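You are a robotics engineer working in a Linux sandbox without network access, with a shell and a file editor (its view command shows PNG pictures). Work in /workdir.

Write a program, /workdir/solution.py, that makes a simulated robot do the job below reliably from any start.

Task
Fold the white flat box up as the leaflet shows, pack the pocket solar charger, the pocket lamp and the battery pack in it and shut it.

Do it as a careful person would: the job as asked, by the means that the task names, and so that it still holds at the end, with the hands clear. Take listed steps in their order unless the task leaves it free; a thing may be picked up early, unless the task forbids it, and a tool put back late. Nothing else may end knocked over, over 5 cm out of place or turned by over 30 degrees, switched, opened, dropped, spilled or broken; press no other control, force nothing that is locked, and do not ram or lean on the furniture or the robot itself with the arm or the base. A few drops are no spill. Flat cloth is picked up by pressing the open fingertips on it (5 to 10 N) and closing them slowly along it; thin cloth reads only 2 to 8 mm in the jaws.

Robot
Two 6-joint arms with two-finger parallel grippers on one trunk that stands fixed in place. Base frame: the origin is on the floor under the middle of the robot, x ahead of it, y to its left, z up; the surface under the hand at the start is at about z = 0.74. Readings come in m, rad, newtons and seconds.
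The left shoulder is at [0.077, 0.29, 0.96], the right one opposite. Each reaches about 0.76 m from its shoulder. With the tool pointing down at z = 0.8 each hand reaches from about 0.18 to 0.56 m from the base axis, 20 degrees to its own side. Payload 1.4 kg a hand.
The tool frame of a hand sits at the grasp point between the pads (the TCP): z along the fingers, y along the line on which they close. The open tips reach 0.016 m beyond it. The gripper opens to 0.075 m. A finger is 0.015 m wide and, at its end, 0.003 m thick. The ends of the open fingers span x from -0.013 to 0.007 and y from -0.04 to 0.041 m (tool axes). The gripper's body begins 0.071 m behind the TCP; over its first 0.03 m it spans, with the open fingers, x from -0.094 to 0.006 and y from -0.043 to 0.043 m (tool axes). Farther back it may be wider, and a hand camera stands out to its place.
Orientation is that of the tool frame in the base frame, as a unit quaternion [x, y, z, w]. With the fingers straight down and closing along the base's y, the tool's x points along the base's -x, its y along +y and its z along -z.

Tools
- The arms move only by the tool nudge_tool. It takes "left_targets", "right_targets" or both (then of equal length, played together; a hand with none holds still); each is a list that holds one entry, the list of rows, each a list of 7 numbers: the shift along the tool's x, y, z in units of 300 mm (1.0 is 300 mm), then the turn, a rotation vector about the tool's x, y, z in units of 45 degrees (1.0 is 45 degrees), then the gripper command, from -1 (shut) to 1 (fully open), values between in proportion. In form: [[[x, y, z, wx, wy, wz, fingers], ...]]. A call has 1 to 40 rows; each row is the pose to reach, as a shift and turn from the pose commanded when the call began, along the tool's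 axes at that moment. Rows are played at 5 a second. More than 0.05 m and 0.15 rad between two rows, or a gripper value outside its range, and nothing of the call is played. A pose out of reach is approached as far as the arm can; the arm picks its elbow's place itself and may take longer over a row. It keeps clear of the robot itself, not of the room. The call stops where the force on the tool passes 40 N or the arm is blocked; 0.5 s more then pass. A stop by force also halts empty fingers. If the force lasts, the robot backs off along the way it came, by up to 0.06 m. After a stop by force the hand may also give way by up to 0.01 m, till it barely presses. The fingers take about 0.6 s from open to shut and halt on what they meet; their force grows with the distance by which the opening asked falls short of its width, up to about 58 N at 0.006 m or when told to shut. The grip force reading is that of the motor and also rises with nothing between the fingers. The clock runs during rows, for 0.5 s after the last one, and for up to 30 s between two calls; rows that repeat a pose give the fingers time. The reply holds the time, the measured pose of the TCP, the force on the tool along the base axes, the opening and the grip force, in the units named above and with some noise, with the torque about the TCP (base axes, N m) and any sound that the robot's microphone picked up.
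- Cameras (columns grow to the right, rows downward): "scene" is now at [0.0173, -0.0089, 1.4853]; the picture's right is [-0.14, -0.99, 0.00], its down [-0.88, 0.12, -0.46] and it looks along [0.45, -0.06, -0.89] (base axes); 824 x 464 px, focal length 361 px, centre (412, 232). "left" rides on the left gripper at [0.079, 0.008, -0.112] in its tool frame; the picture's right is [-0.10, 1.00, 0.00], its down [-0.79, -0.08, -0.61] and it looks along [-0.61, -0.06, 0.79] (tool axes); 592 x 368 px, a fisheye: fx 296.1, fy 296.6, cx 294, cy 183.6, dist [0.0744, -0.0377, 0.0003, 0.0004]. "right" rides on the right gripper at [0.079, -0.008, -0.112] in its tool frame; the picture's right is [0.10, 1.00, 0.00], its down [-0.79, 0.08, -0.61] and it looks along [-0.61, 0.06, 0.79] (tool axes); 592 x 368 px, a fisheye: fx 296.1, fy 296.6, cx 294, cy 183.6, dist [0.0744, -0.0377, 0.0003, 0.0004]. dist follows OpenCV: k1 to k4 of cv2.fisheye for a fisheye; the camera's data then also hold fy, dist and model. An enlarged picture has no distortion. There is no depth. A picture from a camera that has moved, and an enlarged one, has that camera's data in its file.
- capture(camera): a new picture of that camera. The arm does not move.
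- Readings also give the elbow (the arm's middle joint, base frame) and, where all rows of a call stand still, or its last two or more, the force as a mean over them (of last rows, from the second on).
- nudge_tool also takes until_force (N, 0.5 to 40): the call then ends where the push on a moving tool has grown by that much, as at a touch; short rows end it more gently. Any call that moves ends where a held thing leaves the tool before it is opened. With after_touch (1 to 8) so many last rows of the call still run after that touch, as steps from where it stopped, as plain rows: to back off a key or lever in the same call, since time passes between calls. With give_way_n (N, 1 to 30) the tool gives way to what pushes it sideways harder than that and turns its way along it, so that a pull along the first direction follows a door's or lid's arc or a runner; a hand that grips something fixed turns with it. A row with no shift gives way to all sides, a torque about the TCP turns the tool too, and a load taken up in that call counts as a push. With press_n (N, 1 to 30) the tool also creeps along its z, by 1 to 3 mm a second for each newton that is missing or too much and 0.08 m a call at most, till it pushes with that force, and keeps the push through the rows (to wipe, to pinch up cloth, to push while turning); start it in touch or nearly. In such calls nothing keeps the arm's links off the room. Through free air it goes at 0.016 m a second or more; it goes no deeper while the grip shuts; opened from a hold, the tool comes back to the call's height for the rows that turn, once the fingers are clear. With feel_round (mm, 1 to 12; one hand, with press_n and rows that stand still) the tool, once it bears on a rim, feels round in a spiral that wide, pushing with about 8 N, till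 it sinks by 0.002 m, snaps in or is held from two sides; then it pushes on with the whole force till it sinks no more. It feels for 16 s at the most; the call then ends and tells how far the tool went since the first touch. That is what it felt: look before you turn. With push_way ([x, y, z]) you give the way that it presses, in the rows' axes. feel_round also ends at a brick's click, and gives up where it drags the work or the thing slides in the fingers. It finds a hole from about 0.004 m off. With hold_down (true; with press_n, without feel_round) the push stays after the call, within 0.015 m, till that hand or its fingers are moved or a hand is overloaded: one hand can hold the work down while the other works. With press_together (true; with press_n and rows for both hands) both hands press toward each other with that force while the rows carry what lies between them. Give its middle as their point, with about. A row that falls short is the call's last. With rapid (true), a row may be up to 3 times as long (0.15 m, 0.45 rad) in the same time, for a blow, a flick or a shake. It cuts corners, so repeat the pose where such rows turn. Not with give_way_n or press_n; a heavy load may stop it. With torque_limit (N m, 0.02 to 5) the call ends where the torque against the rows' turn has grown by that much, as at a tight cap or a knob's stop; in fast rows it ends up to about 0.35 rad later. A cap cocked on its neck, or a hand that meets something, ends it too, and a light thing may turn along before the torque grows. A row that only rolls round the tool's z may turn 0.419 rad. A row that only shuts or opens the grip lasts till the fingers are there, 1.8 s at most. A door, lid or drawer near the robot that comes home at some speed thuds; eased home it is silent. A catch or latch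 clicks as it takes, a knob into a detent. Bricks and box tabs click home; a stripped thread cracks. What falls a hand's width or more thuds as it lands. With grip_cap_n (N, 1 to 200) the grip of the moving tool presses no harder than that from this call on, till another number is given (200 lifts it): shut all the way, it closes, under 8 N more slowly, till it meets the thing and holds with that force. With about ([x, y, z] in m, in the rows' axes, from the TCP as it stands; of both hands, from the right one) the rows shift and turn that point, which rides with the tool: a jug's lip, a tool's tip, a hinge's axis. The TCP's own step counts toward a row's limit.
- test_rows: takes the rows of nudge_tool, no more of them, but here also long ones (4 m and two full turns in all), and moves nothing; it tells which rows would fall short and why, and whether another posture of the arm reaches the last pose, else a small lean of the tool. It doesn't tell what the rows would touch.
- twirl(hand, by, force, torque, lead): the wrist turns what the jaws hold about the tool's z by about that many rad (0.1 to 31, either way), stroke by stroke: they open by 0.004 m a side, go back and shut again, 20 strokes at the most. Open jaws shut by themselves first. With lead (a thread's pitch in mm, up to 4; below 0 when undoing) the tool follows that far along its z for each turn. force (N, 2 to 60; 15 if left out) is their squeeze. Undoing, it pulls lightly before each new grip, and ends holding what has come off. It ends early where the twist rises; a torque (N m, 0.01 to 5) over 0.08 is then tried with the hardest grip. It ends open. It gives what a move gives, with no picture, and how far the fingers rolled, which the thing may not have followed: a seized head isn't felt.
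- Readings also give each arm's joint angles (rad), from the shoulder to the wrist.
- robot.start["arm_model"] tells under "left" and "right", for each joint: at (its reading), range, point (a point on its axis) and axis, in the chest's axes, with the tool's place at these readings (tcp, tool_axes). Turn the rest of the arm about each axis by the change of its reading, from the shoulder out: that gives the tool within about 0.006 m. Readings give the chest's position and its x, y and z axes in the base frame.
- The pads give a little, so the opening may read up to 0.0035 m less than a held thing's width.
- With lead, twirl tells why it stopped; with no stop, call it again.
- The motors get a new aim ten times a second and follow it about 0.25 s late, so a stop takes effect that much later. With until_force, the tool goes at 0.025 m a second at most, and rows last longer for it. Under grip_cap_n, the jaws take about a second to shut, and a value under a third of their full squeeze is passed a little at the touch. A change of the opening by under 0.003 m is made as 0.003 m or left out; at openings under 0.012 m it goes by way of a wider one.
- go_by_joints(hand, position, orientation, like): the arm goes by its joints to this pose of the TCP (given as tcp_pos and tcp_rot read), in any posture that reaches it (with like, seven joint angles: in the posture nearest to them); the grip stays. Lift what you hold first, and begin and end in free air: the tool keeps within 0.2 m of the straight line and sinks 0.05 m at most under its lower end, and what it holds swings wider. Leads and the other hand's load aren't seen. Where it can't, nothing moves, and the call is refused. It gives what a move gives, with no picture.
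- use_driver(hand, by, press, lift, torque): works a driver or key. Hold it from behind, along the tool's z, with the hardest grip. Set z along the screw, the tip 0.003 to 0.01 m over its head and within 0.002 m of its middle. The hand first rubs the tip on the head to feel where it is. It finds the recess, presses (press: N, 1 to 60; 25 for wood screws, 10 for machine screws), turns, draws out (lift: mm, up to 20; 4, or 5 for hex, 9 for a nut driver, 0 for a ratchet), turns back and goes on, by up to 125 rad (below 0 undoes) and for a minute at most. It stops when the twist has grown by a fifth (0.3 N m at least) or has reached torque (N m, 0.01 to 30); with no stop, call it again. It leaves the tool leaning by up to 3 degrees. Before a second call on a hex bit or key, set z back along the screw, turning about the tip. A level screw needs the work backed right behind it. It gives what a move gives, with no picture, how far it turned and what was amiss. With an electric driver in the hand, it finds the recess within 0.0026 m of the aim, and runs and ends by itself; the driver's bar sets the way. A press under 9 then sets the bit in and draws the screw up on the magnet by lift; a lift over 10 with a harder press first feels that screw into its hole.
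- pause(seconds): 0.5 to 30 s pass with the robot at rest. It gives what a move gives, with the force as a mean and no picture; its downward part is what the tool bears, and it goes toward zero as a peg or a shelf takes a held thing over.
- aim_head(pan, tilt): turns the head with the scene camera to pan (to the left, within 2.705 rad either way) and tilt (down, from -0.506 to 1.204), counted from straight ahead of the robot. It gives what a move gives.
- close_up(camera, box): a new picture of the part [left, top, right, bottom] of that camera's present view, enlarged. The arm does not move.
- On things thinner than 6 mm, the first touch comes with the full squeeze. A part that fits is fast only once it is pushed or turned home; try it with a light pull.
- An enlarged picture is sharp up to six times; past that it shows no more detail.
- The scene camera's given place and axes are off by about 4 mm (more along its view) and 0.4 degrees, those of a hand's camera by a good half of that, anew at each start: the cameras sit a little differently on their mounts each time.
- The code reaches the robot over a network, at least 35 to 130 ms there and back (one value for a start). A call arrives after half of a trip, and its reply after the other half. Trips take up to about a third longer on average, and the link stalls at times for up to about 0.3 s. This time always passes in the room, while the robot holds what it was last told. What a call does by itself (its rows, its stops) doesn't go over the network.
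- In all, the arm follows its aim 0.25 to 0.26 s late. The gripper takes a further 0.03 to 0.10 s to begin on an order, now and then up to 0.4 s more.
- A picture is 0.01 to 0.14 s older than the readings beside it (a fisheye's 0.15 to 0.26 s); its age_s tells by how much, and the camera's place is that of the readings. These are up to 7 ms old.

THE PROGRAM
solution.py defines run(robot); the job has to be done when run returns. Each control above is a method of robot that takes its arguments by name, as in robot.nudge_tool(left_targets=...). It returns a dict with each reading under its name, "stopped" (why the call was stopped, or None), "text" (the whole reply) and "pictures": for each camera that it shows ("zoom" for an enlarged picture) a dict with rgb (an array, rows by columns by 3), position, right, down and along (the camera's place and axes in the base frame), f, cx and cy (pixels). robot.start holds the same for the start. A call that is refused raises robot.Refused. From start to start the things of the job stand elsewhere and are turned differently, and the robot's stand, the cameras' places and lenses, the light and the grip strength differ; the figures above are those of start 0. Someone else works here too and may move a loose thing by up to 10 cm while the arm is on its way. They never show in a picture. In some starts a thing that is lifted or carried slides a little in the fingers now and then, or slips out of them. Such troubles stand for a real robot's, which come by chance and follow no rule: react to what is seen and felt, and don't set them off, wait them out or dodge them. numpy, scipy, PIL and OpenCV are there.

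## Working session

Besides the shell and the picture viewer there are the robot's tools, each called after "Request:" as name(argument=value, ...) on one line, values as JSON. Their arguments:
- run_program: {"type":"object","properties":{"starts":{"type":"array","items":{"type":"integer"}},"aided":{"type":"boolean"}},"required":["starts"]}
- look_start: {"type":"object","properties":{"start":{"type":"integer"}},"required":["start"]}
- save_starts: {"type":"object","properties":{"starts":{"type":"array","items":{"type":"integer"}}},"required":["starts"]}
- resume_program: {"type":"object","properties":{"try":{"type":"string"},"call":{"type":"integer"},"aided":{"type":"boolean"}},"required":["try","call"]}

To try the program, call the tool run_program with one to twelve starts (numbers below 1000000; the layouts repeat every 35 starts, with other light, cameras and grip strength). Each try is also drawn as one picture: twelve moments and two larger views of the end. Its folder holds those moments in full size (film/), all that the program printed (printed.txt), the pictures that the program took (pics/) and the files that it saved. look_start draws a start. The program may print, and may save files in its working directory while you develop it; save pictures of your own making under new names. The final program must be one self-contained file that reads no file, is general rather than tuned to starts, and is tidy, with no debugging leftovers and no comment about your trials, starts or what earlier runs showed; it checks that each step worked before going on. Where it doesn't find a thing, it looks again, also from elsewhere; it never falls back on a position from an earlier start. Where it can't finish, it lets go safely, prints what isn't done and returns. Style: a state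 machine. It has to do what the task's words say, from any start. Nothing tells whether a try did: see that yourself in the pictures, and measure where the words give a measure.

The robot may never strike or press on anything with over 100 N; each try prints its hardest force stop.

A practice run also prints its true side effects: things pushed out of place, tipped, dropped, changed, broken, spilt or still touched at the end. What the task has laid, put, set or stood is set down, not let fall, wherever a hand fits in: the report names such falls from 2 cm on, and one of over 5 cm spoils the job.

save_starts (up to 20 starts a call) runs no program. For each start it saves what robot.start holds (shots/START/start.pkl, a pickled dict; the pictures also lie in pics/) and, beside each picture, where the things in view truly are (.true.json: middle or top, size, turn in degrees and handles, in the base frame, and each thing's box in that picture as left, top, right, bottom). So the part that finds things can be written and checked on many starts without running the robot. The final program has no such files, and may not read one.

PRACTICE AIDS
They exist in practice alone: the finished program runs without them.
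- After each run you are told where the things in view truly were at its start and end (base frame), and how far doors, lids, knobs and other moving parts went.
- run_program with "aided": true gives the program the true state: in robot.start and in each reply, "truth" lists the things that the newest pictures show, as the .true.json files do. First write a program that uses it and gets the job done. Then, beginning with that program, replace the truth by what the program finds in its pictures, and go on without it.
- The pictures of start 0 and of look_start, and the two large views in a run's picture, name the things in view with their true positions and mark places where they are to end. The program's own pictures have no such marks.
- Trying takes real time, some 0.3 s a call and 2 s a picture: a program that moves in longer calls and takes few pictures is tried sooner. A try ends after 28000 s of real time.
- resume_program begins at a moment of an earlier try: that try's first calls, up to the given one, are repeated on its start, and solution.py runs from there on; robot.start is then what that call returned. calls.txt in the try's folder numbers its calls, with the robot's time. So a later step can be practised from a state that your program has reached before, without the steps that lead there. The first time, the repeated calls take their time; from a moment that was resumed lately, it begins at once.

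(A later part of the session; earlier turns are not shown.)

```bash
cd /workdir; cat parts/30_plan.py parts/29_room.py; cat dev/sv.py dev/sim.py
```

```text
# ---------------------------------------------------------------------------------------------------- the planning

def solid(points, radii=0):
    """Balls as rows of x, y, z and radius."""
    return np.c_[points, np.broadcast_to(radii, len(points))]


class Task:
    """A skill given to one hand, with the poses that stand for it when places are compared."""

    def __init__(self, beats, worker, grip=None):
        self.beats, self.worker, self.grip, self.failures = beats, worker, grip, 0
        self.hands = (worker, OTHER[worker])
        self.poses, self.pairs = ([], []), set()
        last, index = [Way(), Way()], [None, None]
        for beat in beats:
            for i in range(max(map(len, beat.ways))):
                for role, ways in enumerate(beat.ways):
                    if i < len(ways):
                        last[role] = follow(last[role], ways[i])
                        index[role] = self.keep(role, last[role])
                if None not in index:
                    self.pairs.add(tuple(index))
            if beat.leave:
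                index[0 if beat.ways[0] else 1] = None
        self.balls = np.concatenate([solid(Arm.hand(*way[:3]), Arm.RADII[:Arm.HAND]) for way in sum(self.poses, [])])

    def keep(self, role, way):
        for i, known in enumerate(self.poses[role]):
            if np.linalg.norm(known.p - way.p) < 14 and np.trace(known.R.T @ way.R) > 1 + 2 * cosd(7):
                if np.linalg.norm(way.force) > np.linalg.norm(known.force):
                    self.poses[role][i] = known._replace(force=way.force)
                return i
        self.poses[role].append(way)
        return len(self.poses[role]) - 1

    def gap_to(self, places, points):
        """For many places: the least room between the hands and some points."""
        return (KDTree(points).query(placed(np.atleast_2d(places), self.balls[:, :3]))[0] - self.balls[:, 3]).min(1)

    def low_balls(self, frame):
        low = self.balls[self.balls[:, 2] - self.balls[:, 3] < 26]
        return solid(frame.outer(low[:, :3]), low[:, 3])

    def ease(self, arms, room, places, least=0):
        """For many places: the degrees left to the joints' limits, or less where room is short. Rough under least."""
        ease, alive, spin = np.full(len(places), 20.0), np.arange(len(places)), spins(places)

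        def tip(way):
            return spin[alive] @ way.p + places[alive] * (1, 1, 0), spin[alive] @ way.R

        def joints(role, way):
            return arms[self.hands[role]].posture(*tip(way))[1]

        def figure(role, way):
            arm, pose = arms[self.hands[role]], tip(way)
            return arm.balls(*pose, way.gap, arm.posture(*pose)[2])

        def elbow_room(role, way):
            space = room.clearance(figure(role, way), np.linalg.norm(way.force)) / 2
            return np.minimum(space, lookup(room.inside, tip(way)[0]) / 2 + 2) if way.force[2] < -2.5 else space

        def between_arms(a, b):
            return apart(figure(0, self.poses[0][a]), figure(1, self.poses[1][b])) / 2 - 3

        everyone = [(role, way) for role in (0, 1) for way in self.poses[role]]
        for test, cases in ((joints, [case for k in range(4) for case in everyone[k::4]]), (elbow_room, everyone),
                            (between_arms, self.pairs)):
            for case in cases:
                if len(alive):
                    ease[alive] = np.minimum(ease[alive], test(*case))
                    alive = alive[ease[alive] > least]
        return ease - 3 * self.failures


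def tasks_of(skills):
    return [Task(beats, hand) for beats in skills for hand in HANDS]


def grip_tasks(grips):
    return [Task(grip.take + grip.let, hand, grip) for grip in grips for hand in HANDS]


def box_grips(angles):
    """The ways to hold the box in its present shape."""
    standing = [side for side, name in SIDES.items() if angles[name + " side"] > 68]
    flat = [side for side, name in SIDES.items() if angles[name + " side"] < 14]
    return side_grips(standing) + ear_grips(flat) + (front_grips() if angles["front wall"] > 80 else [])


def grid(*axes):
    return np.stack(np.meshgrid(*axes, indexing="ij"), -1).astype(float)


def swept(shapes, balls=()):
    """The distance of each cell of the plan from some outlines and balls."""
    mask = empty_plan()
    for shape in shapes:
        paint_hull(mask, cells(shape), 1)
    for ball in balls:
        cv2.circle(mask, tuple(np.int32(cells(ball[:3]).round()).tolist()), int(round(ball[3] / CELL)), 1, -1)
    return distance_from(mask)


class Planner:
    """Chooses skills, places for the box with the hauls that lead there, and places for things in the way."""

    ENOUGH, GOOD = 1.5, 5
    TAKE, STEP_SERVED, THING_IN_THE_WAY = 9, 22, 25

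    def __init__(self, arms, eyes):
        self.arms, self.eyes, self.room = arms, eyes, eyes.room

    def ease(self, task, places, least=0):
        return task.ease(self.arms, self.room, np.atleast_2d(places), least)

    def best_ease(self, tasks, places):
        ease = np.zeros(len(places))
        for task in tasks:
            poor = np.flatnonzero(ease < 2 * self.GOOD)
            if len(poor):
                ease[poor] = np.maximum(ease[poor], self.ease(task, places[poor], self.GOOD - 2))
        return ease

    def things(self):
        """The outlines of the things that still lie on the table."""
        return {name: frame.outer(block(ITEMS[name].size)) for name, frame in self.eyes.items.items()
                if not self.eyes.in_tray(frame)}

    def touched(self, task, frame):
        return [name for name, points in self.things().items() if task.gap_to(frame.pose, points)[0] < 5]

    def pick(self, tasks, frame):
        """The best of some tasks at one place, or None."""
        rated = [(self.ease(task, frame.pose)[0], task) for task in tasks]
        rated = [(min(ease, 14) + ease / 10 - 7 * len(self.touched(task, frame)), task) for ease, task in rated
                 if ease >= self.ENOUGH]
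        return max(rated, key=lambda r: r[0])[1] if rated else None

    def margins(self, places):
        """How far the box keeps from other things and from the platform, and its middle from the table's edge."""
        points = placed(places, footprint(self.eyes.angles))
        middle = placed(places, [(u, v, 0) for u in (-20, 95) for v in (-55, 55)])
        return np.stack([self.room.distance(points).min(1) - 16, points[..., 0].min(1) - 175,
                         lookup(self.room.inside, middle).min(1) - 15], -1)

    def crowding(self, places, margin):
        """How many things lie within a margin of the box."""
        middle = Frame(450, -200, 0)
        near = swept([middle.outer(outline) for outline in outlines(self.eyes.angles).values()]) < margin
        count, spin = np.zeros(len(places)), spins(places)
        for points in self.things().values():
            count += lookup(near, middle.outer((points[::2] - (places * (1, 1, 0))[:, None]) @ spin)).any(1)
        return count

    def haul_costs(self, mesh, start, grips):
        """Seconds to each place of a mesh, and the way back from it. Layer 0 is the box let go, the others held."""
        places, size = mesh.reshape(-1, 3), mesh[..., 0].size
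        margins = self.margins(places)
        allowed = np.flatnonzero((margins >= np.minimum(margins[start] - 3, 0)).all(1))
        toll, index = np.zeros(size), np.arange(size).reshape(mesh.shape[:3])
        toll[allowed] = 3 * self.crowding(places[allowed], 10) - np.minimum(margins[allowed], 0).sum(1) / 10
        edges = [([start], [start], [1])]
        for layer, task in enumerate(grips, 1):
            ease = np.zeros(size)
            ease[allowed] = self.ease(task, places[allowed])
            held = np.flatnonzero(ease > self.ENOUGH)
            strain = np.maximum(2 * self.GOOD - ease, 0)
            if not len(held):
                continue
            touches = task.gap_to(places[held], np.concatenate([[up(-99)], *self.things().values()])) < 5
            edges.append((held, held + layer * size, self.TAKE + strain[held] + self.THING_IN_THE_WAY * touches))
            for shift in list(itertools.product((-1, 0, 1), repeat=3))[:13]:
                beside = np.roll(index, shift, (0, 1, 2)).ravel()[held]
                ok = (ease[beside] > self.ENOUGH) & (abs(places[beside] - places[held])[:, :2].max(1) < 21)
                a, b = held[ok], beside[ok]
                cost = np.linalg.norm(vec(0.2, 0.2, 0.35) * shift) + (toll + strain / 10)[[a, b]].mean(0)
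                edges.append((a + layer * size, b + layer * size, cost))
        a, b, cost = map(np.concatenate, zip(*edges))
        graph = sparse.csr_matrix((cost, (a, b)), shape=[size * (len(grips) + 1)] * 2)
        cost, back = dijkstra(graph, directed=False, indices=start, return_predecessors=True)
        return cost[:size] - np.minimum(margins, 0).sum(1), back

    def hauls(self, stages):
        """Hauls to a place that serves the first stage, and as many of the next as pays. Gives them and the tasks.

        A stage is a list of steps in free order, and a step a list of tasks to choose from.
        """
        pose, grips = self.eyes.box.pose, grip_tasks(box_grips(self.eyes.angles))
        mesh = grid(np.arange(220, 640, 20) + (pose[0] + 10) % 20 - 10, np.arange(-460, 260, 20) + (pose[1] + 10) % 20 - 10,
                    np.arange(-180, 180, 10) + (pose[2] + 180) % 10)
        places = mesh.reshape(-1, 3)
        start = np.linalg.norm(places - pose, axis=1).argmin()
        cost, back = self.haul_costs(mesh, start, grips)
        cost[start] = np.inf
        alive = np.flatnonzero(np.isfinite(cost))
        cost[alive] += self.THING_IN_THE_WAY * self.crowding(places[alive], 30)
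        worth = np.full(len(places), -np.inf)
        for k, stage in enumerate(stages):
            eases = np.array([self.best_ease(tasks, places[alive]) for tasks in stage])
            served = eases > self.GOOD - 2
            gain = (served * (self.STEP_SERVED / len(stage) ** 0.5 - 2.5 * np.maximum(2 * self.GOOD - eases, 0))).sum(0)
            worth[alive] = worth[alive] + gain if k else np.where(served.any(0), gain - cost[alive], -np.inf)
            alive = alive[served.all(0)]
            if not len(alive):
                break
        if not np.isfinite(worth.max()):
            raise Trouble("no place for the box is within reach")
        nodes = [worth.argmax()]
        while nodes[0] != start:
            nodes.insert(0, back[nodes[0]])
        legs = [(grips[layer - 1], places[np.array(list(leg)) % len(places)])
                for layer, leg in itertools.groupby(nodes, lambda node: node // len(places)) if layer]
        end = Frame(*places[nodes[-1]])
        return legs, [task for stage in stages[:2] for tasks in stage for task in [self.pick(tasks, end)] if task]

    def sweep(self, legs, tasks, frame):
        """The distance of each cell from what some hauls, and then some tasks, pass over."""
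        frames = [frame] + [Frame(*pose) for _, path in legs for pose in fine_path(path)]
        balls = [task.low_balls(Frame(*path[end])) for task, path in legs for end in (0, -1)]
        balls += [task.low_balls(frames[-1]) for task in tasks]
        shapes = [f.outer(outline) for f in frames for outline in outlines(self.eyes.angles).values()]
        return swept(shapes, np.concatenate(balls) if balls else ())

    def in_the_way(self, legs, tasks):
        """The things that the first of some hauls, or else the first of some tasks, would touch."""
        if not legs:
            under = self.sweep([], [], self.eyes.box) == 0
            return self.touched(tasks[0], self.eyes.box) + [n for n, p in self.things().items() if lookup(under, p).any()]
        (task, path), there = legs[0], self.sweep([], [], self.eyes.box)
        passed, end = self.sweep(legs[:1], [], self.eyes.box), self.sweep([], [], Frame(*path[-1]))
        return [name for name, points in self.things().items()
                if lookup(passed, points).min() < min(9, lookup(there, points).min() - 2) or lookup(end, points).min() < 15
                or name in self.touched(task, self.eyes.box)]

    def clutter(self, name):
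        """Points on the other things and on the box's raised panels."""
        card = self.eyes.box.outer(footprint(self.eyes.angles))
        return np.concatenate([card[card[:, 2] > 8], [up(-99)]] + [p for n, p in self.things().items() if n != name])

    def takes(self, name, tasks):
        """Those of some grips that can take a thing where it lies, each with its ease."""
        frame, clutter = self.eyes.items[name], self.clutter(name)
        rated = [(min(self.ease(task, frame.pose)[0], 2 * task.gap_to(frame.pose, clutter)[0] + 8), task) for task in tasks]
        return [(ease, task) for ease, task in rated if ease >= self.ENOUGH]

    def shift(self, name, keep_clear):
        """A grip for a thing and a place for it, from which it is easily taken and which is out of the way."""
        size, frame = ITEMS[name].size, self.eyes.items[name]
        others = swept([self.eyes.box.outer(o) for o in outlines(self.eyes.angles).values()]
                       + [points for n, points in self.things().items() if n != name])
        lifts = grip_tasks([item_grip(size, tilt, back) for tilt in (0, 15, 30, -15, 42) for back in (0, 1)])
        drags = grip_tasks([drag_grip(size, heading, tilt) for tilt in (25, 48) for heading in range(0, 360, 20)])
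        best = -np.inf, None, None
        for tasks, yaws in ((lifts, np.arange(-180, 180, 30)), (drags, frame.pose[2:])):
            places = grid(np.arange(220, 700, 20), np.arange(-640, 340, 20), yaws).reshape(-1, 3)
            points = placed(places, block(size))
            fit = np.min([lookup(self.room.inside, points) - 26, lookup(self.room.in_view, points) - 12,
                          self.room.distance(points) - 25, lookup(others, points) - 24], 0).min(1) > 0
            if tasks is drags:
                for share in np.linspace(0.2, 1, 9):
                    on_way = placed(frame.pose + share * (places - frame.pose), block(size))
                    fit &= np.minimum(lookup(others, on_way), self.room.distance(on_way)).min(1) > 8
            places, points = places[fit], points[fit]
            if not len(places):
                continue
            handy, clutter = np.zeros(len(places)), self.clutter(name)
            for task in lifts[:12]:
                ease = self.ease(task, places) - 1.5 * task.grip.slant() / 15
                better = np.flatnonzero(ease > np.minimum(handy, 8) + 0.5)
                better = better[task.gap_to(places[better], clutter) > 6] if len(better) else better
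                handy[better] = ease[better]
            worth = (np.minimum(lookup(keep_clear, points).min(1), 60) - 100 * (lookup(keep_clear, points).min(1) < 16)
                     + np.minimum(np.linalg.norm(places[:, :2] - (420, -40), axis=1), 400) / 6
                     - np.linalg.norm(places[:, :2] - frame.pose[:2], axis=1) / 50 + 5 * np.minimum(handy, 8) - 60 * (handy < 3))
            for ease, task in self.takes(name, tasks):
                ease = np.minimum(self.ease(task, places), ease)
                rating = np.where((ease > self.ENOUGH) & (task.gap_to(places, clutter) > 3), worth + 3 * np.minimum(ease, 8), -np.inf)
                rating -= 20 * (tasks is drags) + task.grip.slant() / 3
                if rating.max() > best[0]:
                    best = rating.max(), task, Frame(*places[rating.argmax()])
        if best[1] is None:
            raise Trouble("the %s cannot be moved" % name)
        return best[1:]


def fine_path(path):
    """The poses of a haul, with its corners rounded and at most five degrees between them."""
    path = np.c_[path[:, :2], np.degrees(np.unwrap(np.radians(path[:, 2])))]
    middles = (path[:-1] + path[1:]) / 2
    corners = (middles[:-1] + 2 * path[1:-1] + middles[1:]) / 4
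    return np.array([path[0], *(pose for pair in zip(middles, [*corners, path[-1]]) for pose in pair)])


# ---------------------------------------------------------------------------------------------------- the room

CELL, CORNER = 5, vec(-100, -1000)
PLAN = np.stack(np.meshgrid(np.arange(-100, 1000, CELL), np.arange(-1000, 600, CELL), 0.0, indexing="ij"), -1)[:, :, 0]
PLATFORM = vec((170, -410, 125), (170, 410, 125), (-200, 410, 125), (-200, -410, 125))


def cells(points):
    """Places as pixels of a picture of the table from above."""
    return (points[..., 1::-1] - CORNER[::-1]) / CELL


def lookup(field, points):
    i = np.clip(np.int32((points[..., :2] - CORNER) / CELL + 0.5), 0, np.array(field.shape[:2]) - 1)
    return field[i[..., 0], i[..., 1]]


def empty_plan():
    return np.zeros(PLAN.shape[:2], np.uint8)


def distance_from(mask):
    return cv2.distanceTransform(np.uint8(mask == 0), cv2.DIST_L2, 5) * CELL


def tones(rgb, blur=0.8):
    """The logarithm of the brightness, and how much bluer than red each pixel is."""
    r, g, b = np.moveaxis(np.log(cv2.GaussianBlur(np.float32(rgb), (0, 0), blur) + 8), -1, 0)
    return np.stack([(r + g + b) / 3, b - r], -1)


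class Room:
    """The table top, and the things on and behind it that must not be touched."""

    LAYER, TALLEST = 20, 280

    def __init__(self, sights, loose):
        bare = np.any([sight.bare_table() for sight in sights], 0)
        eye, movable = sights[0].view, empty_plan()
        self.in_view = distance_from(~sights[0].in_view())
        for shape in loose:
            paint_hull(movable, cells(eye.shade(shape)), 1)
        movable = distance_from(movable) < 13
        covered = paint_hull(empty_plan(), cells(eye.shade(PLATFORM)), 1) > 0
        solid = ndimage.binary_opening(bare, np.ones((4, 4)))
        labels, _ = ndimage.label(solid | movable)
        hull = cv2.convexHull(np.float32(PLAN[solid & np.isin(labels, labels[movable])][:, :2]))[:, 0]
        top = paint(empty_plan(), cells(hull), 1)
        self.inside = distance_from(1 - top) - distance_from(top)
        behind = np.zeros_like(bare)
        for a, b in zip(hull, np.roll(hull, -1, 0)):
            outward = unit(b - a)[::-1] * (1, -1)
            if outward @ unit(a + b) > 0.75 and np.linalg.norm(b - a) > 60:
                behind |= (PLAN[..., :2] - a) @ outward > 0
        bare = ndimage.binary_dilation(bare) | movable | covered
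        self.taken = column = ~bare & ((self.inside > 12) | behind)
        layers = []
        for z in range(0, 2 * self.TALLEST, self.LAYER):
            layers.append(column & (z <= self.TALLEST))
            column = column & ~lookup(bare, eye.shade(PLAN + up(z + self.LAYER / 2)))
        self.space = ndimage.distance_transform_edt(~np.stack(layers, -1), (CELL, CELL, self.LAYER)).astype(np.float32)

    def distance(self, points):
        i = np.clip(np.int32((points - (*CORNER, 0)) / (CELL, CELL, self.LAYER) + 0.5), 0, np.array(self.space.shape) - 1)
        return self.space[i[..., 0], i[..., 1], i[..., 2]]

    def clearance(self, balls, push=0):
        """The room that an arm has to the things, the robot's platform and the table."""
        balls, radii = balls[..., :Arm.BELOW_ELBOW, :], Arm.RADII[:Arm.BELOW_ELBOW]
        platform = np.linalg.norm(np.maximum(balls[..., ::2] - PLATFORM[0, ::2], 0), axis=-1) - 2 * push
        room = (np.minimum(platform, self.distance(balls)) - radii).min(-1)
        return np.minimum(room, 2 * ((balls[..., 2] - radii)[..., Arm.FINGERS:Arm.HAND].min(-1) - 3))
"""survey only"""
from hz import *
class Rec:
    def __init__(s,robot): s.r=robot; s.log=[]; s.start=robot.start; s.Refused=robot.Refused
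    def __getattr__(s,name):
        def f(**kw):
            r=getattr(s.r,name)(**kw); s.log.append((name,kw,r)); return r
        return f
def run(robot):
    r=Rec(robot); j=Job(r)
    try:
        j.survey(); j.inspect(); T={t['name']:t for x in [(0,0,r.start)]+r.log for t in x[2].get('truth') or []}
        from p1 import tf,TN
        print(j.eyes.box.pose-tf(T['white flat box']),*[(j.eyes.items[n].pose-tf(T[TN[n]])+(0,0,90))%(1e9,1e9,180)*(0,0,1)-(0,0,90)+(j.eyes.items[n].pose-tf(T[TN[n]]))*(1,1,0) for n in ITEMS],sum('pictures' in x[2] and len(x[2]['pictures']) for x in r.log))
    except Trouble as e: print('TROUBLE',e)
    finally:
        pickle.dump((r.start,r.log),open('log.pkl','wb')); robot.aim_head(pan=2.5,tilt=0)
"""offline run of the job on a recorded survey, with perfect execution"""
from hz import *
import glob,time,re
class Replay:
    class Refused(Exception): pass
    def __init__(s,f): s.start,s.log=pickle.load(open(f,'rb')); s.i=0
    def __getattr__(s,name):
        def f(**kw):
            if name=='close_up':
                L=[(sum(abs(a-b) for a,b in zip(k['box'],kw['box'])),i) for i,(n,k,r) in enumerate(s.log) if n==name and i>=s.i-2]; return s.log[min(L)[1]][2]
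            while s.log[s.i][0]!=name: s.i+=1
            s.i+=1; return s.log[s.i-1][2]
        return f
def logs():
    L={}
    for f in sorted(glob.glob('/workdir/runs/11[2-9]*/log.pkl')): L.setdefault(int(re.search(r'start(\d+)',f).group(1))%35,f)
    return dict(sorted(L.items()))
def surveyed(f):
    j=Job(Replay(f)); j.survey(); return j
def dryify(j,out):
    H,E=j.hands,j.eyes; H.rows=0; H.worst={}
    def move(ways,step=45):
        path={}
        for h,w in ways.items():
            if not w: continue
            a=H.arms[h]; cmds,st=a.plan(w,step); a.aim,a.q,a.heading=st; a.told=cmds[-1][:2]; a.gap=a.width=cmds[-1][2]
            a.read_p,a.read_R=a.chain(a.q)[:2]; a.read_q=a.q; path[h]=cmds
        n=max(map(len,path.values())); S={}; H.rows+=n+3
        for h,a in H.arms.items():
            c=path.get(h) or [(*a.told,0)]; c=c+c[-1:]*(n-len(c)); R=np.array([x[1] for x in c]); p=np.array([x[0] for x in c])+R@TIP
            q,m,co=a.posture(p,R); S[h]=a.balls(p,R,40,co); x=(E.room.distance(S[h][:,:17])-Arm.RADII[:17]).min()
            if h in path and x<0: out.append('!room%s%.0f'%(h[0],x))
        d=apart(S['left'],S['right']).min()
        if d<0: out.append('!arms%.0f'%d)
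    def settle(h): H.rows+=7
    def wait(t): H.rows+=5*t
    def play(beats,w,check=None):
        H.clicks=2; Hands.play(H,[Beat(*b.ways,b.step,b.settle,b.wait,None,b.leave,b.until_click) for b in beats],w)
        for b in beats:
            if b.jaws and b.jaws[0]>20: H.arms[w].width=b.jaws[0]+3
    def move2(ways,step=45):
        w={h:a.width for h,a in H.arms.items()}; g={h:a.gap for h,a in H.arms.items()}; move(ways,step)
        for h,a in H.arms.items():
            if a.gap==g[h]: a.width=w[h]
    H.move,H.settle,H.wait,H.play=move2,settle,wait,play
    def find_box(guesses,free): E.angles=guesses[0]
    E.find_box=find_box; E.spot=lambda *a:[]; E.confirm_box=lambda:None; E.confirm_item=lambda n,c:E.items[n]
    j.uncalibrated=[]
def simulate(f,verbose=False,noise=0):
    j=surveyed(f); out=[]; dryify(j,out); state=j.choose; t0=time.time(); j.trace=[]; rng=np.random.default_rng(noise)
    try:
        while state:
            name=state.__name__; box=j.eyes.box; items=dict(j.eyes.items)
            if name=='haul': out.append('H%s(%.0f,%.0f,%.0f)'%(j.task.worker[0],*j.path[-1]))
            if name=='shift': out.append('%s%s:%s(%.0f,%.0f)'%('S' if j.task.grip.take[1].jaws else 'D',j.task.worker[0],j.item[0],*j.target.pose[:2]))
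            if name in('fold','pack'): out.append('%s%.0f'%(''.join(w[0] for w in j.step.name.split()[-2:] if w!='the'),j.planner.ease(j.task,box.pose)[0]))
            if name in('haul','shift','fold','pack'): j.trace.append((out[-1],box,dict(j.eyes.angles),items))
            state=state()
            if name in('haul','fold'):
                if noise: j.eyes.box=Frame(*(j.eyes.box.pose+rng.normal(0,(3,3,1.2))))
                for n,fr in items.items():
                    if (abs(box.inner(fr.origin)[:2])<(50,90)).all(): j.eyes.items[n]=Frame(*j.eyes.box.outer(box.inner(fr.origin))[:2],fr.pose[2]+j.eyes.box.pose[2]-box.pose[2])
        ok=all(s.done(j.eyes) for st in j.stages for s in st)
    except Trouble as e: out.append('TROUBLE in %s: %s'%(state.__name__,e)); ok=False
    j.trace.append(('end',j.eyes.box,j.eyes.angles,dict(j.eyes.items)))
    return j,'%s %.0fs cpu%.0f %s'%('ok' if ok else 'FAIL',j.hands.rows/5,time.time()-t0,' '.join(out))
def base(j):
    v=j.eyes.view(j.eyes.wide); R=j.eyes.room; im=sample(v.rgb,v.pixels(PLAN)).copy(); h=(R.space==0).sum(-1)*20
    im[R.taken]=im[R.taken]*0.4+np.stack([150+0*h,h*0.5,0*h],-1)[R.taken]; im[abs(R.inside)<6]=(0,255,0); return im
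def film(j,name,k=2):
    b=base(j); ims=[]
    for tag,box,angles,items in j.trace:
        im=cv2.resize(b//2,None,fx=k,fy=k)
        for o in outlines(angles).values(): cv2.polylines(im,[np.int32(cells(box.outer(o))*k)],True,(255,255,255))
        for n,f in items.items(): paint_hull(im,cells(f.outer(block(ITEMS[n].size)))*k,tuple(255*c for c in ITEMS[n].colour))
        im=im[50*k:190*k,60*k:280*k][::-1,::-1].copy(); cv2.putText(im,tag,(2,14),0,0.5,(0,255,255)); ims.append(im)
    while len(ims)%4: ims.append(ims[0]*0)
    cv2.imwrite(name,np.vstack([np.hstack(ims[i:i+4]) for i in range(0,len(ims),4)])[:,:,::-1])
def one(a):
    j,txt=simulate(logs()[a[0]],noise=a[1]); film(j,'/workdir/pics/plan%d.png'%a[0]); return '%d %s'%(a[0],txt)
if __name__=='__main__':
    from multiprocessing import Pool
    noise=int(os.environ.get('N',0)); cv2.setNumThreads(1)
    with Pool(2) as p:
        for t in p.imap(one,[(k,noise) for k in (list(map(int,sys.argv[1:])) or logs())]): print(t,flush=True)
```

```bash
cd /workdir; cat dev/dj.py; sed -n 215,370p parts/10_base.py
```

```text
"""the job with logging and checkpoints; truth is only printed"""
from hz import *
import full,time,traceback
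from p1 import tf,TN
from p3 import LONG
BACK={v:k for k,v in LONG.items()}
class Rec:
    def __init__(s,robot,start=None): s.r=robot; s.start=start or robot.start; s.Refused=robot.Refused; s.n=0; s.truth={}; s.clock=0; s.log=[]; s.f=open('trace.txt','w'); s.note(robot.start)
    def note(s,r):
        for t in r.get('truth') or []: s.truth[t['name'].replace('white flat box ','')]=t
        s.clock=r.get('clock',s.clock)
    def say(s,*a): print(*a,file=s.f,flush=True)
    def __getattr__(s,name):
        def f(**kw):
            r=getattr(s.r,name)(**kw); s.n+=1; s.note(r)
            if s.n<30: s.log.append((name,kw,r))
            if r.get('stopped'): s.say('   STOP',s.n,r['stopped'][:90])
            for l in r['text'].split('\n'):
                if any(k in l.lower() for k in('heard','out of reach')): s.say('   TEXT',s.n,l[:160])
            return r
        return f
def instrument(j,r):
    H,E=j.hands,j.eyes; f=lambda v:'(%.0f %.0f %.0f)'%tuple(v); r.last={}; r.bias=getattr(r,'bias',None)
    def tang(): return {SHORT[k]:t['now'] for k,t in r.truth.items() if k in SHORT}
    def off():
        if 'white flat box' not in r.truth or E.box is None or r.bias is None: return ''
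        t=r.truth['white flat box']; p=tf(t)+r.bias; d=E.box.inner(p*(1,1,0)); dy=wrap(p[2]-E.box.pose[2])
        return '' if abs(d).max()<2.5 and abs(dy)<1 and not t['tilt'] else 'box(%.0f %.0f %.0f|%s)'%(d[0],d[1],dy,t['tilt'])
    def play(beats,w,check=None):
        for i,b in enumerate(beats):
            n=r.n
            try: Hands.play(H,[b],w,check if b.settle else None)
            finally:
                if b.settle: check=None
                a=tang(); ch=' '.join('%s %.0f'%(k,v) for k,v in a.items() if abs(v-r.last.get(k,0))>2); r.last.update({k:v for k,v in a.items() if abs(v-r.last.get(k,0))>2})
                if r.n>n: r.say('  %d #%d'%(i,r.n),' '.join('%s%s F%s w%.1f'%(h[0],f(E.box.inner(a.tip()[0])),f(a.push@E.box.axes),a.width) for h,a in H.arms.items() if not a.parked),ch,off())
    H.play=play
    agree=Sight.agreement
    def agreement(s,pose,angles):
        v=agree(s,pose,angles); r.say('  agree #%d %.2f'%(r.n,v)); return v
    Sight.agreement=agreement
    ci=E.confirm_item
    def confirm_item(n,c):
        fr=ci(n,c); r.say('  confirm',n,fr.pose-E.items[n].pose); return fr
    E.confirm_item=confirm_item
    def wrap_state(name):
        g=getattr(j,name)
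        def state():
            tag=''
            if name=='haul': tag='H%s(%.0f,%.0f,%.0f)'%(j.task.worker[0],*j.path[-1])
            if name=='shift': tag='%s%s:%s(%.0f,%.0f)'%('S' if j.task.grip.take[1].jaws else 'D',j.task.worker[0],j.item[0],*j.target.pose[:2])
            if name in('fold','pack'): tag='%s/%s%.0f'%(''.join(w[0] for w in j.step.name.split()[-2:] if w!='the'),j.task.worker[0],j.planner.ease(j.task,E.box.pose)[0])
            if tag:
                r.say('==',tag,'#%d t%.0f'%(r.n,r.clock),E.box.pose,j.step.tasks(j.planner).index(j.task) if name=='fold' else ''); print(tag,end=' ')
            if name=='choose': ck(j,r)
            if name=='recover': r.say('== recover #%d'%r.n)
            free=j.expected[1] if j.expected else []
            try: nxt=g()
            except Trouble as e: r.say('TROUBLE #%d'%r.n,e); print('#%d'%r.n,end=' '); raise
            if name=='survey':
                if r.truth: r.bias=E.box.pose-tf(r.truth['white flat box'])
                pickle.dump((r.start,r.log),open('log.pkl','wb'))
            if name=='calibrate': r.say('cal',[(len(c.sightings),np.degrees(c.arm.errors[:6]),c.arm.errors[6:9],'%.2f'%np.sqrt(np.mean(c.misses(c.arm.errors/c.DOUBT)[18:]**2))) for c in j.calibrations.values() if c.sightings])
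            if name=='inspect':
                a=tang(); txt=' '.join('%s%.0f'%(BACK[k],E.angles[k])+('/%.0f'%a[BACK[k]] if BACK[k] in a and abs(a[BACK[k]]-E.angles[k])>4 else '') for k in free)
                r.say('  seen #%d'%r.n,E.box.pose,txt,off(),*['%s%s'%(n[0],f(E.box.inner(fr.origin)+up(wrap(2*(fr.pose[2]-E.box.pose[2]))/2))) for n,fr in E.items.items() if E.in_tray(fr)])
                if txt: print('[%s]'%txt,end=' ')
            return nxt
        state.__name__=name; setattr(j,name,state)
    for n in 'survey calibrate inspect choose fold haul shift pack recover'.split(): wrap_state(n)
def ck(j,r):
    os.makedirs('ck',exist_ok=True); E={k:v for k,v in j.eyes.__dict__.items() if k not in('hands','room','confirm_item')}
    if not os.path.exists('ck/room.pkl'): pickle.dump((r.start,j.eyes.room),open('ck/room.pkl','wb'))
    pickle.dump((j.hands.arms,j.calibrations,E,len(j.stages),r.truth,r.bias),open('ck/%d.pkl'%r.n,'wb'))
def restore(robot,run,n):
    d='/workdir/runs/%s/ck/'%run; start,room=pickle.load(open(d+'room.pkl','rb')); arms,cal,E,ns,truth,bias=pickle.load(open(d+'%d.pkl'%n,'rb'))
    r=Rec(robot,start); r.n=n; r.truth={**truth,**r.truth}; r.bias=bias; j=Job(r); j.hands.arms=arms; j.calibrations=cal; j.eyes.__dict__.update(E); j.hands.room=j.eyes.room=room
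    j.planner=Planner(arms,j.eyes); j.stages=j.stages[-ns:]; j.uncalibrated=[]; return j,r
def go(j,r):
    instrument(j,r)
    try: j.run()
    except Exception: traceback.print_exc(limit=-4); raise
    finally: print('t%.0f'%r.clock)
def run(robot):
    r=Rec(robot); go(Job(r),r)
class Halt(BaseException): pass
def resume(run,n,moves=99,prepare=None):
    def f(robot):
        j,r=restore(robot,run,n); choose=j.choose; count=[0]
        def limited():
            count[0]+=1
            return choose() if count[0]<=moves else None
        j.choose=limited; j.survey=lambda:j.choose
        if prepare: prepare(j,r)
        b=r.bias; instrument(j,r); j.survey=lambda:j.choose; j.run(); print('t%.0f'%r.clock)
    return f
class Lab:
    """free experiments from a checkpoint"""
    def __init__(s,robot,run,n): s.j,s.r=restore(robot,run,n); s.H,s.E=s.j.hands,s.j.eyes
    def rep(s,tag='',*keys):
        f=lambda v:'(%.1f %.1f %.1f)'%tuple(v); E=s.E; t=s.r.truth['white flat box']; p=tf(t)+s.r.bias; d=E.box.inner(p*(1,1,0))
        a={SHORT[k]:t['now'] for k,t in s.r.truth.items() if k in SHORT}
        print(tag,' '.join('%s%s F(%.0f %.0f %.0f) w%.1f'%(h[0],f(E.box.inner(a.tip()[0])),*(a.push@E.box.axes),a.width) for h,a in s.H.arms.items() if not a.parked),'b(%.0f %.0f %.0f)'%(d[0],d[1],wrap(p[2]-E.box.pose[2])),' '.join('%s%.0f'%(k,a[k]) for k in keys if k in a))
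    def do(s,beats,hand,side=-1,v=True,keys=()):
        for i,b in enumerate(within(s.E.box,on_side(side,beats))):
            try: s.H.play([b],hand)
            finally:
                if v: s.rep(' %d'%i,*keys)
    def snap(s,h): return s.H.call('capture',camera=h)
def lab(f,run,n):
    def g(robot):
        b=Lab(robot,run,n)
        try: f(b)
        except Trouble as e: print('TROUBLE',b.r.n,e)
        print('t%.0f'%b.r.clock)
    return g
                q, miss = self.solve(p, last.R @ turn(spin * share), q)
                if miss > (6 if share == 1 else 30):
                    raise Trouble("the %s hand cannot reach %s" % (self.name, p.round()))
                heading = np.clip(heading + (q - before) / self.FRICTION, -1, 1)
                at, R, points, axes = self.chain(q)
                lead = np.cross(axes, at + R @ TIP - points) @ force / self.STIFFNESS + heading * self.FRICTION
                commands.append((*self.chain(np.clip(q + lead, *self.limits.T))[:2], float(way.gap)))
            last = way
        return commands, (last, q, heading)

    def rows(self, commands):
        p, R = self.told
        return [[*map(float, R.T @ (q - p) / 300), *map(float, turn_of(R.T @ S) / (np.pi / 4)),
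                 float(np.clip(gap / 37.5 - 1, -1, 1))] for q, S, gap in commands]

    def posture(self, p, R):
        """For many fingertip poses: the joints, the degrees left to their nearest limit, and the arm's corners."""
        upper, fore, foot = 264, 252.3, self.points[0] + self.errors[6:9]
        wrist = p - R @ vec(44, 0, 182.3)
        swing = np.arctan2(wrist[..., 1] - foot[1], wrist[..., 0] - foot[0])
        out = np.stack([np.cos(swing), np.sin(swing), 0 * swing], -1)
        across = np.cross(up(1), out)
        pitch = np.arctan2((R[..., 2] * out).sum(-1), R[..., 2, 2]) % (2 * np.pi)
        link = out * np.sin(pitch)[..., None] + up(1) * np.cos(pitch)[..., None]
        pivot = np.cross(across, link)
        knuckle, shoulder = wrist - 74 * link, foot + 20 * out + up(40.9)
        span = knuckle - shoulder
        bend = np.arccos(np.clip(((span ** 2).sum(-1) - upper ** 2 - fore ** 2) / (2 * upper * fore), -1, 1))
        lift = (np.arctan2((span * out).sum(-1), span[..., 2])
                - np.arctan2(fore * np.sin(bend), upper + fore * np.cos(bend)))
        yaw = np.arccos(np.clip(-self.side * (R[..., 2] * across).sum(-1), -1, 1))
        roll = self.side * np.arctan2((R[..., 1] * pivot).sum(-1), (R[..., 0] * pivot).sum(-1))
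        q = np.stack([-self.side * swing, lift, bend + 0.2405, pitch - lift - bend - 0.2405, yaw, roll], -1)
        q = q - self.errors[:6]
        room = np.minimum(np.minimum(q - self.limits[:, 0], self.limits[:, 1] - q).min(-1),
                          np.minimum((bend - 0.35) / 2, lift + 0.45))
        elbow = shoulder + upper * (out * np.sin(lift)[..., None] + up(1) * np.cos(lift)[..., None])
        return q, np.degrees(room), (shoulder, elbow, knuckle, wrist, pivot)

    RADII = vec(9, 9, 15, 15, 3, 3, 3, 3, 38, 38, 33, 17, 10, 34, 34, 42, 36, 40, 45, 60, 50, 50, 55)
    FINGERS, HAND, BELOW_ELBOW = 4, 13, 17

    @staticmethod
    def hand(p, R, gap):
        """The middles of the balls that stand for the hand."""
        balls = vec((-3, gap / 2, -6), (-3, -gap / 2, -6), (-10, gap / 2, -32), (-10, -gap / 2, -32),
                    *itertools.product((3, -91), (-40, 40), (-90,)),
                    (-25, 0, -85), (-70, 0, -85), (-44, 0, -130), (85, 0, -136), (30, 0, -136))
        return p[..., None, :] + balls @ np.swapaxes(R, -1, -2)

    def balls(self, p, R, gap, corners):
        """The middles of the balls that stand for the hand and the arm."""
        shoulder, elbow, knuckle, wrist, pivot = corners
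        arm = [wrist + 10 * pivot, wrist - 45 * pivot] + [knuckle + k * (elbow - knuckle) for k in (0, .25, .5, .75)]
        arm += [elbow + k * (shoulder - elbow) for k in (0, .3, .6, .9)]
        return np.concatenate([self.hand(p, R, gap), np.stack(arm, -2)], -2)

    def figure(self):
        """The balls as the arm stands now."""
        p, R = self.tip()
        return self.balls(p, R, self.width, self.posture(p, R)[2])

    def rest(self):
        """A pose beside the table's middle, out of the head camera's view of it."""
        return Way(self.points[0] * (1, 1, 0) + vec(190, 165 * self.side, 190), tool(180 + 40 * self.side), 60)

    def aside(self):
        """A pose that leaves the table's end in view too."""
        return Way(self.points[0] * (1, 1, 0) + vec(50, 270 * self.side, 270), tool(180 + 80 * self.side, 25), 60)


def apart(a, b):
    """The room between two arms, given by their balls."""
    distance = np.linalg.norm(a[..., :, None, :] - b[..., None, :, :], axis=-1)
    return (distance - Arm.RADII - Arm.RADII[:, None]).min((-1, -2))


def between(a, b, share):
    return a[0] + share * (b[0] - a[0]), a[1] @ turn(share * turn_of(a[1].T @ b[1])), b[2]


def strides(a, b, longest):
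    angle = np.linalg.norm(turn_of(a[1].T @ b[1]))
    return int(np.ceil(max(np.linalg.norm(b[0] - a[0]) / longest, angle * 330 / longest, 1)))


class Body:
    """Both arms behind one interface."""

    def __init__(self, robot):
        self.robot = robot
        self.arms = {h: Arm(h, robot.start) for h in HANDS}
        self.clicked = False

    def call(self, name, **arguments):
        try:
            reply = getattr(self.robot, name)(**arguments)
        except self.robot.Refused as refusal:
            raise Trouble("%s was refused: %s" % (name, refusal))
        if "left_tcp_pos" in reply:
            for arm in self.arms.values():
                arm.read(reply)
        self.clicked |= bool(re.search(r"heard.*click", reply["text"]))
        return reply

    def figures(self):
        return [arm.figure() for arm in self.arms.values()]

    def wait(self, seconds):
        self.call("pause", seconds=seconds)

    def settle(self, hands):
        for _ in range(2):
            for h in hands:
                self.arms[h].anchor()
            self.move({h: [Way()] for h in hands})

    def move(self, ways, step=45):
        """Lead the fingertips through their ways together. A hand without ways keeps its pose and its push."""
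        plans = {h: self.arms[h].plan(w, step) for h, w in ways.items() if w}
        count = max(len(commands) for commands, _ in plans.values())
        standing = {h: (*arm.told, arm.gap) for h, arm in self.arms.items()}
        todo = {h: plans[h][0] + plans[h][0][-1:] * (count - len(plans[h][0])) for h in plans}
        stops = 0
        while count:
            rows, origin = {h: [] for h in todo}, []
            last = {h: self.arms[h].told for h in todo}
            for i in range(count):
                n = min(max(strides(last[h], todo[h][i], 9 if stops and not i else 49) for h in todo), 40)
                far = max(np.linalg.norm(turn_of(self.arms[h].told[1].T @ todo[h][i][1])) for h in todo)
                if origin and (len(origin) + n > 40 or far > 2.9):
                    break
                for h in todo:
                    rows[h] += [between(last[h], todo[h][i], k / n) for k in range(1, n + 1)]
                    last[h] = todo[h][i]
                origin += [i] * n
            reply = self.call("nudge_tool", **{h + "_targets": [self.arms[h].rows(rows[h])] for h in rows})
            done = origin[-1] + 1
            for h in rows:
                self.arms[h].told, self.arms[h].gap = last[h][:2], last[h][2]
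            short = max(map(float, re.findall(r"short by (\d+\.\d+) m", reply["text"])), default=0)
            if reply["stopped"] or short > 0.012:
                why = reply["stopped"] or "a pose was out of reach"
                stops += 0.15 if "left the tool" in why else 1 if "force on the tool" in why else 2
                for h, arm in self.arms.items():
                    arm.told = (arm.read_p, arm.read_R)
                    todo.setdefault(h, [standing[h]] * count)
                if stops >= 2:
                    for arm in self.arms.values():
                        arm.restart()
                    raise Trouble(why)
                row = re.search(r"row (\d+)", why)
                done = origin[min(int(row.group(1)), len(origin)) - 1] if row else done - 1
            todo, count = {h: commands[done:] for h, commands in todo.items()}, count - done
        for h, (_, state) in plans.items():
            self.arms[h].aim, self.arms[h].q, self.arms[h].heading = state
```

```bash
cd /workdir; grep -n "wt\|==" runs/124_start106/trace.txt | cut -c1-170 | head -60; tail -5 runs/124_start106/trace.txt | cut -c1-200; ls runs/124_start106; cat dev/hz.py | head -30
```

```text
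1:== li/l7 #312 t617 [442.   24.5 -54.7] 4
7:  4 #325 l(-144 -12 -0) F(1 -0 0) w0.0 r(23 -100 29) F(-1 -1 -0) w2.0 wt 2 fw 6 rs 91 box(5 -3 -1|1)
11:  8 #329 l(-53 -4 81) F(3 2 -0) w0.0 r(16 -15 -2) F(-3 -1 -21) w0.0 iw 6 wt 7 fw 84 box(8 -3 -1|0)
13:  10 #331 l(-46 -1 39) F(-0 -0 -6) w44.1 r(16 -15 -2) F(-4 -0 -21) w0.0 rfe 92 iw 12 wt 79 fw 85 rs 87 lfe 92 ls 87 box(8 -3 -1|0)
14:  11 #332 l(-32 -1 5) F(0 1 -2) w44.1 r(16 -15 -2) F(-4 -1 -20) w0.0 rfe 89 iw 33 wt 94 rs 90 lfe 89 ls 90 box(7 -4 -1|0)
20:  13 #338 l(-49 0 1) F(1 -0 -0) w15.1 r(15 -10 -2) F(-2 -0 -20) w0.0 iw 101 wt 72 fw 89 box(5 -3 -1|0)
21:  14 #339 l(-51 3 0) F(1 1 -12) w10.7 r(15 -10 -2) F(-3 -1 -19) w0.0 iw 108 wt 70 box(5 -3 -1|0)
23:  15 #340 l(-51 3 -2) F(-2 -2 -13) w9.3 r(15 -10 -2) F(-3 -0 -19) w0.0 iw 97 wt 83 box(5 -3 -1|0)
30:  seen #349 [443.   18.5 -55. ] fw87 wt84 iw91 
31:== rw/r12 #349 t698 [443.   18.5 -55. ] 35
44:== Hl(346,-62,47) #370 t739 [445.5  17.5 -53.2] 
51:== lw/l15 #382 t770 [351.5 -57.5  46.8] 18
57:  4 #395 l(163 105 25) F(0 -1 -1) w7.8 r(-53 58 56) F(-0 0 0) w9.0 wt 81 bw -3 lw 31 box(-1 -3 -2|1)
64:== Sl:l(300,180) #405 t821 [355.5 -56.5  45.2] 
73:== f/l13 #421 t849 [355.5 -56.5  45. ] 4
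86:== sc/r20 #442 t896 [352.  -58.5  44.3] 
96:== l/l20 #459 t923 [352.  -58.   44.3] 
106:== bp/l20 #475 t955 [352.5 -58.   44.3] 
116:== Hr(392,-38,54) #492 t988 [352.5 -58.   44.3] 
123:== l/l11 #502 t1008 [390.  -42.   53.8] 26
  22 #535 l(-17 79 53) F(-2 1 -2) w62.6 fl 99 box(-4 6 3|0)
  23 #537 l(-17 81 33) F(-0 2 -5) w62.9 lid 90 fl 90 box(-4 7 3|0)
  24 #538 l(1 86 119) F(-0 -0 1) w62.6  box(-4 7 3|0)
  agree #541 0.97
  seen #541 [382.5 -41.5  57.3] bw90 lid104/91  s(7 -58 -2) l(7 -6 -2) b(17 40 -5)
calls.txt
ck
film
film.png
pics
printed.txt
solution.py
trace.txt
"""dev harness on top of parts/"""
import sys,os,pickle; sys.path.insert(0,'/workdir/dev')
from full import *
np.set_printoptions(precision=1,suppress=True,linewidth=200)
SHORT={'right side':'rs','left side':'ls','right front ear':'rfe','left front ear':'lfe','right back ear':'rbe','left back ear':'lbe','front wall':'fw','wall top':'wt','inner wall':'iw','back wall':'bw','lid':'lid','right lid wing':'rw','left lid wing':'lw','lid flap':'fl'}
CAL={'left':vec(0.2,0.3,0.5,3.7,-0.4,-2.0, 19.7,2.2,-4.2, 0.8,-0.8,0),'right':vec(0.2,-0.1,0.5,0,0.9,-0.1, 3.6,1.4,-3.3, -0.1,-0.4,0)}
class NoRoom:
    def clearance(s,balls,push=0):
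        b=balls[...,:17,:]; r=Arm.RADII[:17]
        return np.minimum((np.hypot(np.maximum(b[...,0]-170,0),np.maximum(b[...,2]-130,0))-r).min(-1)-2*push,2*(b[...,4:8,2].min(-1)-6))
class Dev(Hands):
    def __init__(s,robot,cal=True):
        Hands.__init__(s,robot); s.n=0; s.truth={}; s.note(robot.start); s.scene={k:v for k,v in robot.start['pictures']['scene'].items() if k!='rgb'}
        s.room=NoRoom()
        for h,a in s.arms.items():
            c=CAL[h]*cal; a.errors[:12]=np.r_[np.radians(c[:6]),c[6:9],np.radians(c[9:])]; a.restart()
        s.find()
    def note(s,r):
        for t in r.get('truth') or []: s.truth[t['name'].replace('white flat box ','')]=t
    def call(s,name,**kw):
        r=Hands.call(s,name,**kw); s.n+=1; s.note(r); s.clock=r.get('clock',0)
        if r.get('stopped'): print(' STOP',s.n,r['stopped'][:90])
        for l in r['text'].split('\n'):
            if any(k in l.lower() for k in('click','sound','thud','out of reach')): print(' TEXT',l[:200])
        return r
    def find(s):
        t=s.truth['white flat box']; s.box=Frame(t['centre'][0]*1000,t['centre'][1]*1000,wrap(t['yaw']+90))
    def item(s,name):
        t=s.truth[name]; return Frame(t['centre'][0]*1000,t['centre'][1]*1000,wrap(t['yaw']+90))
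    def ang(s,*keys):
```

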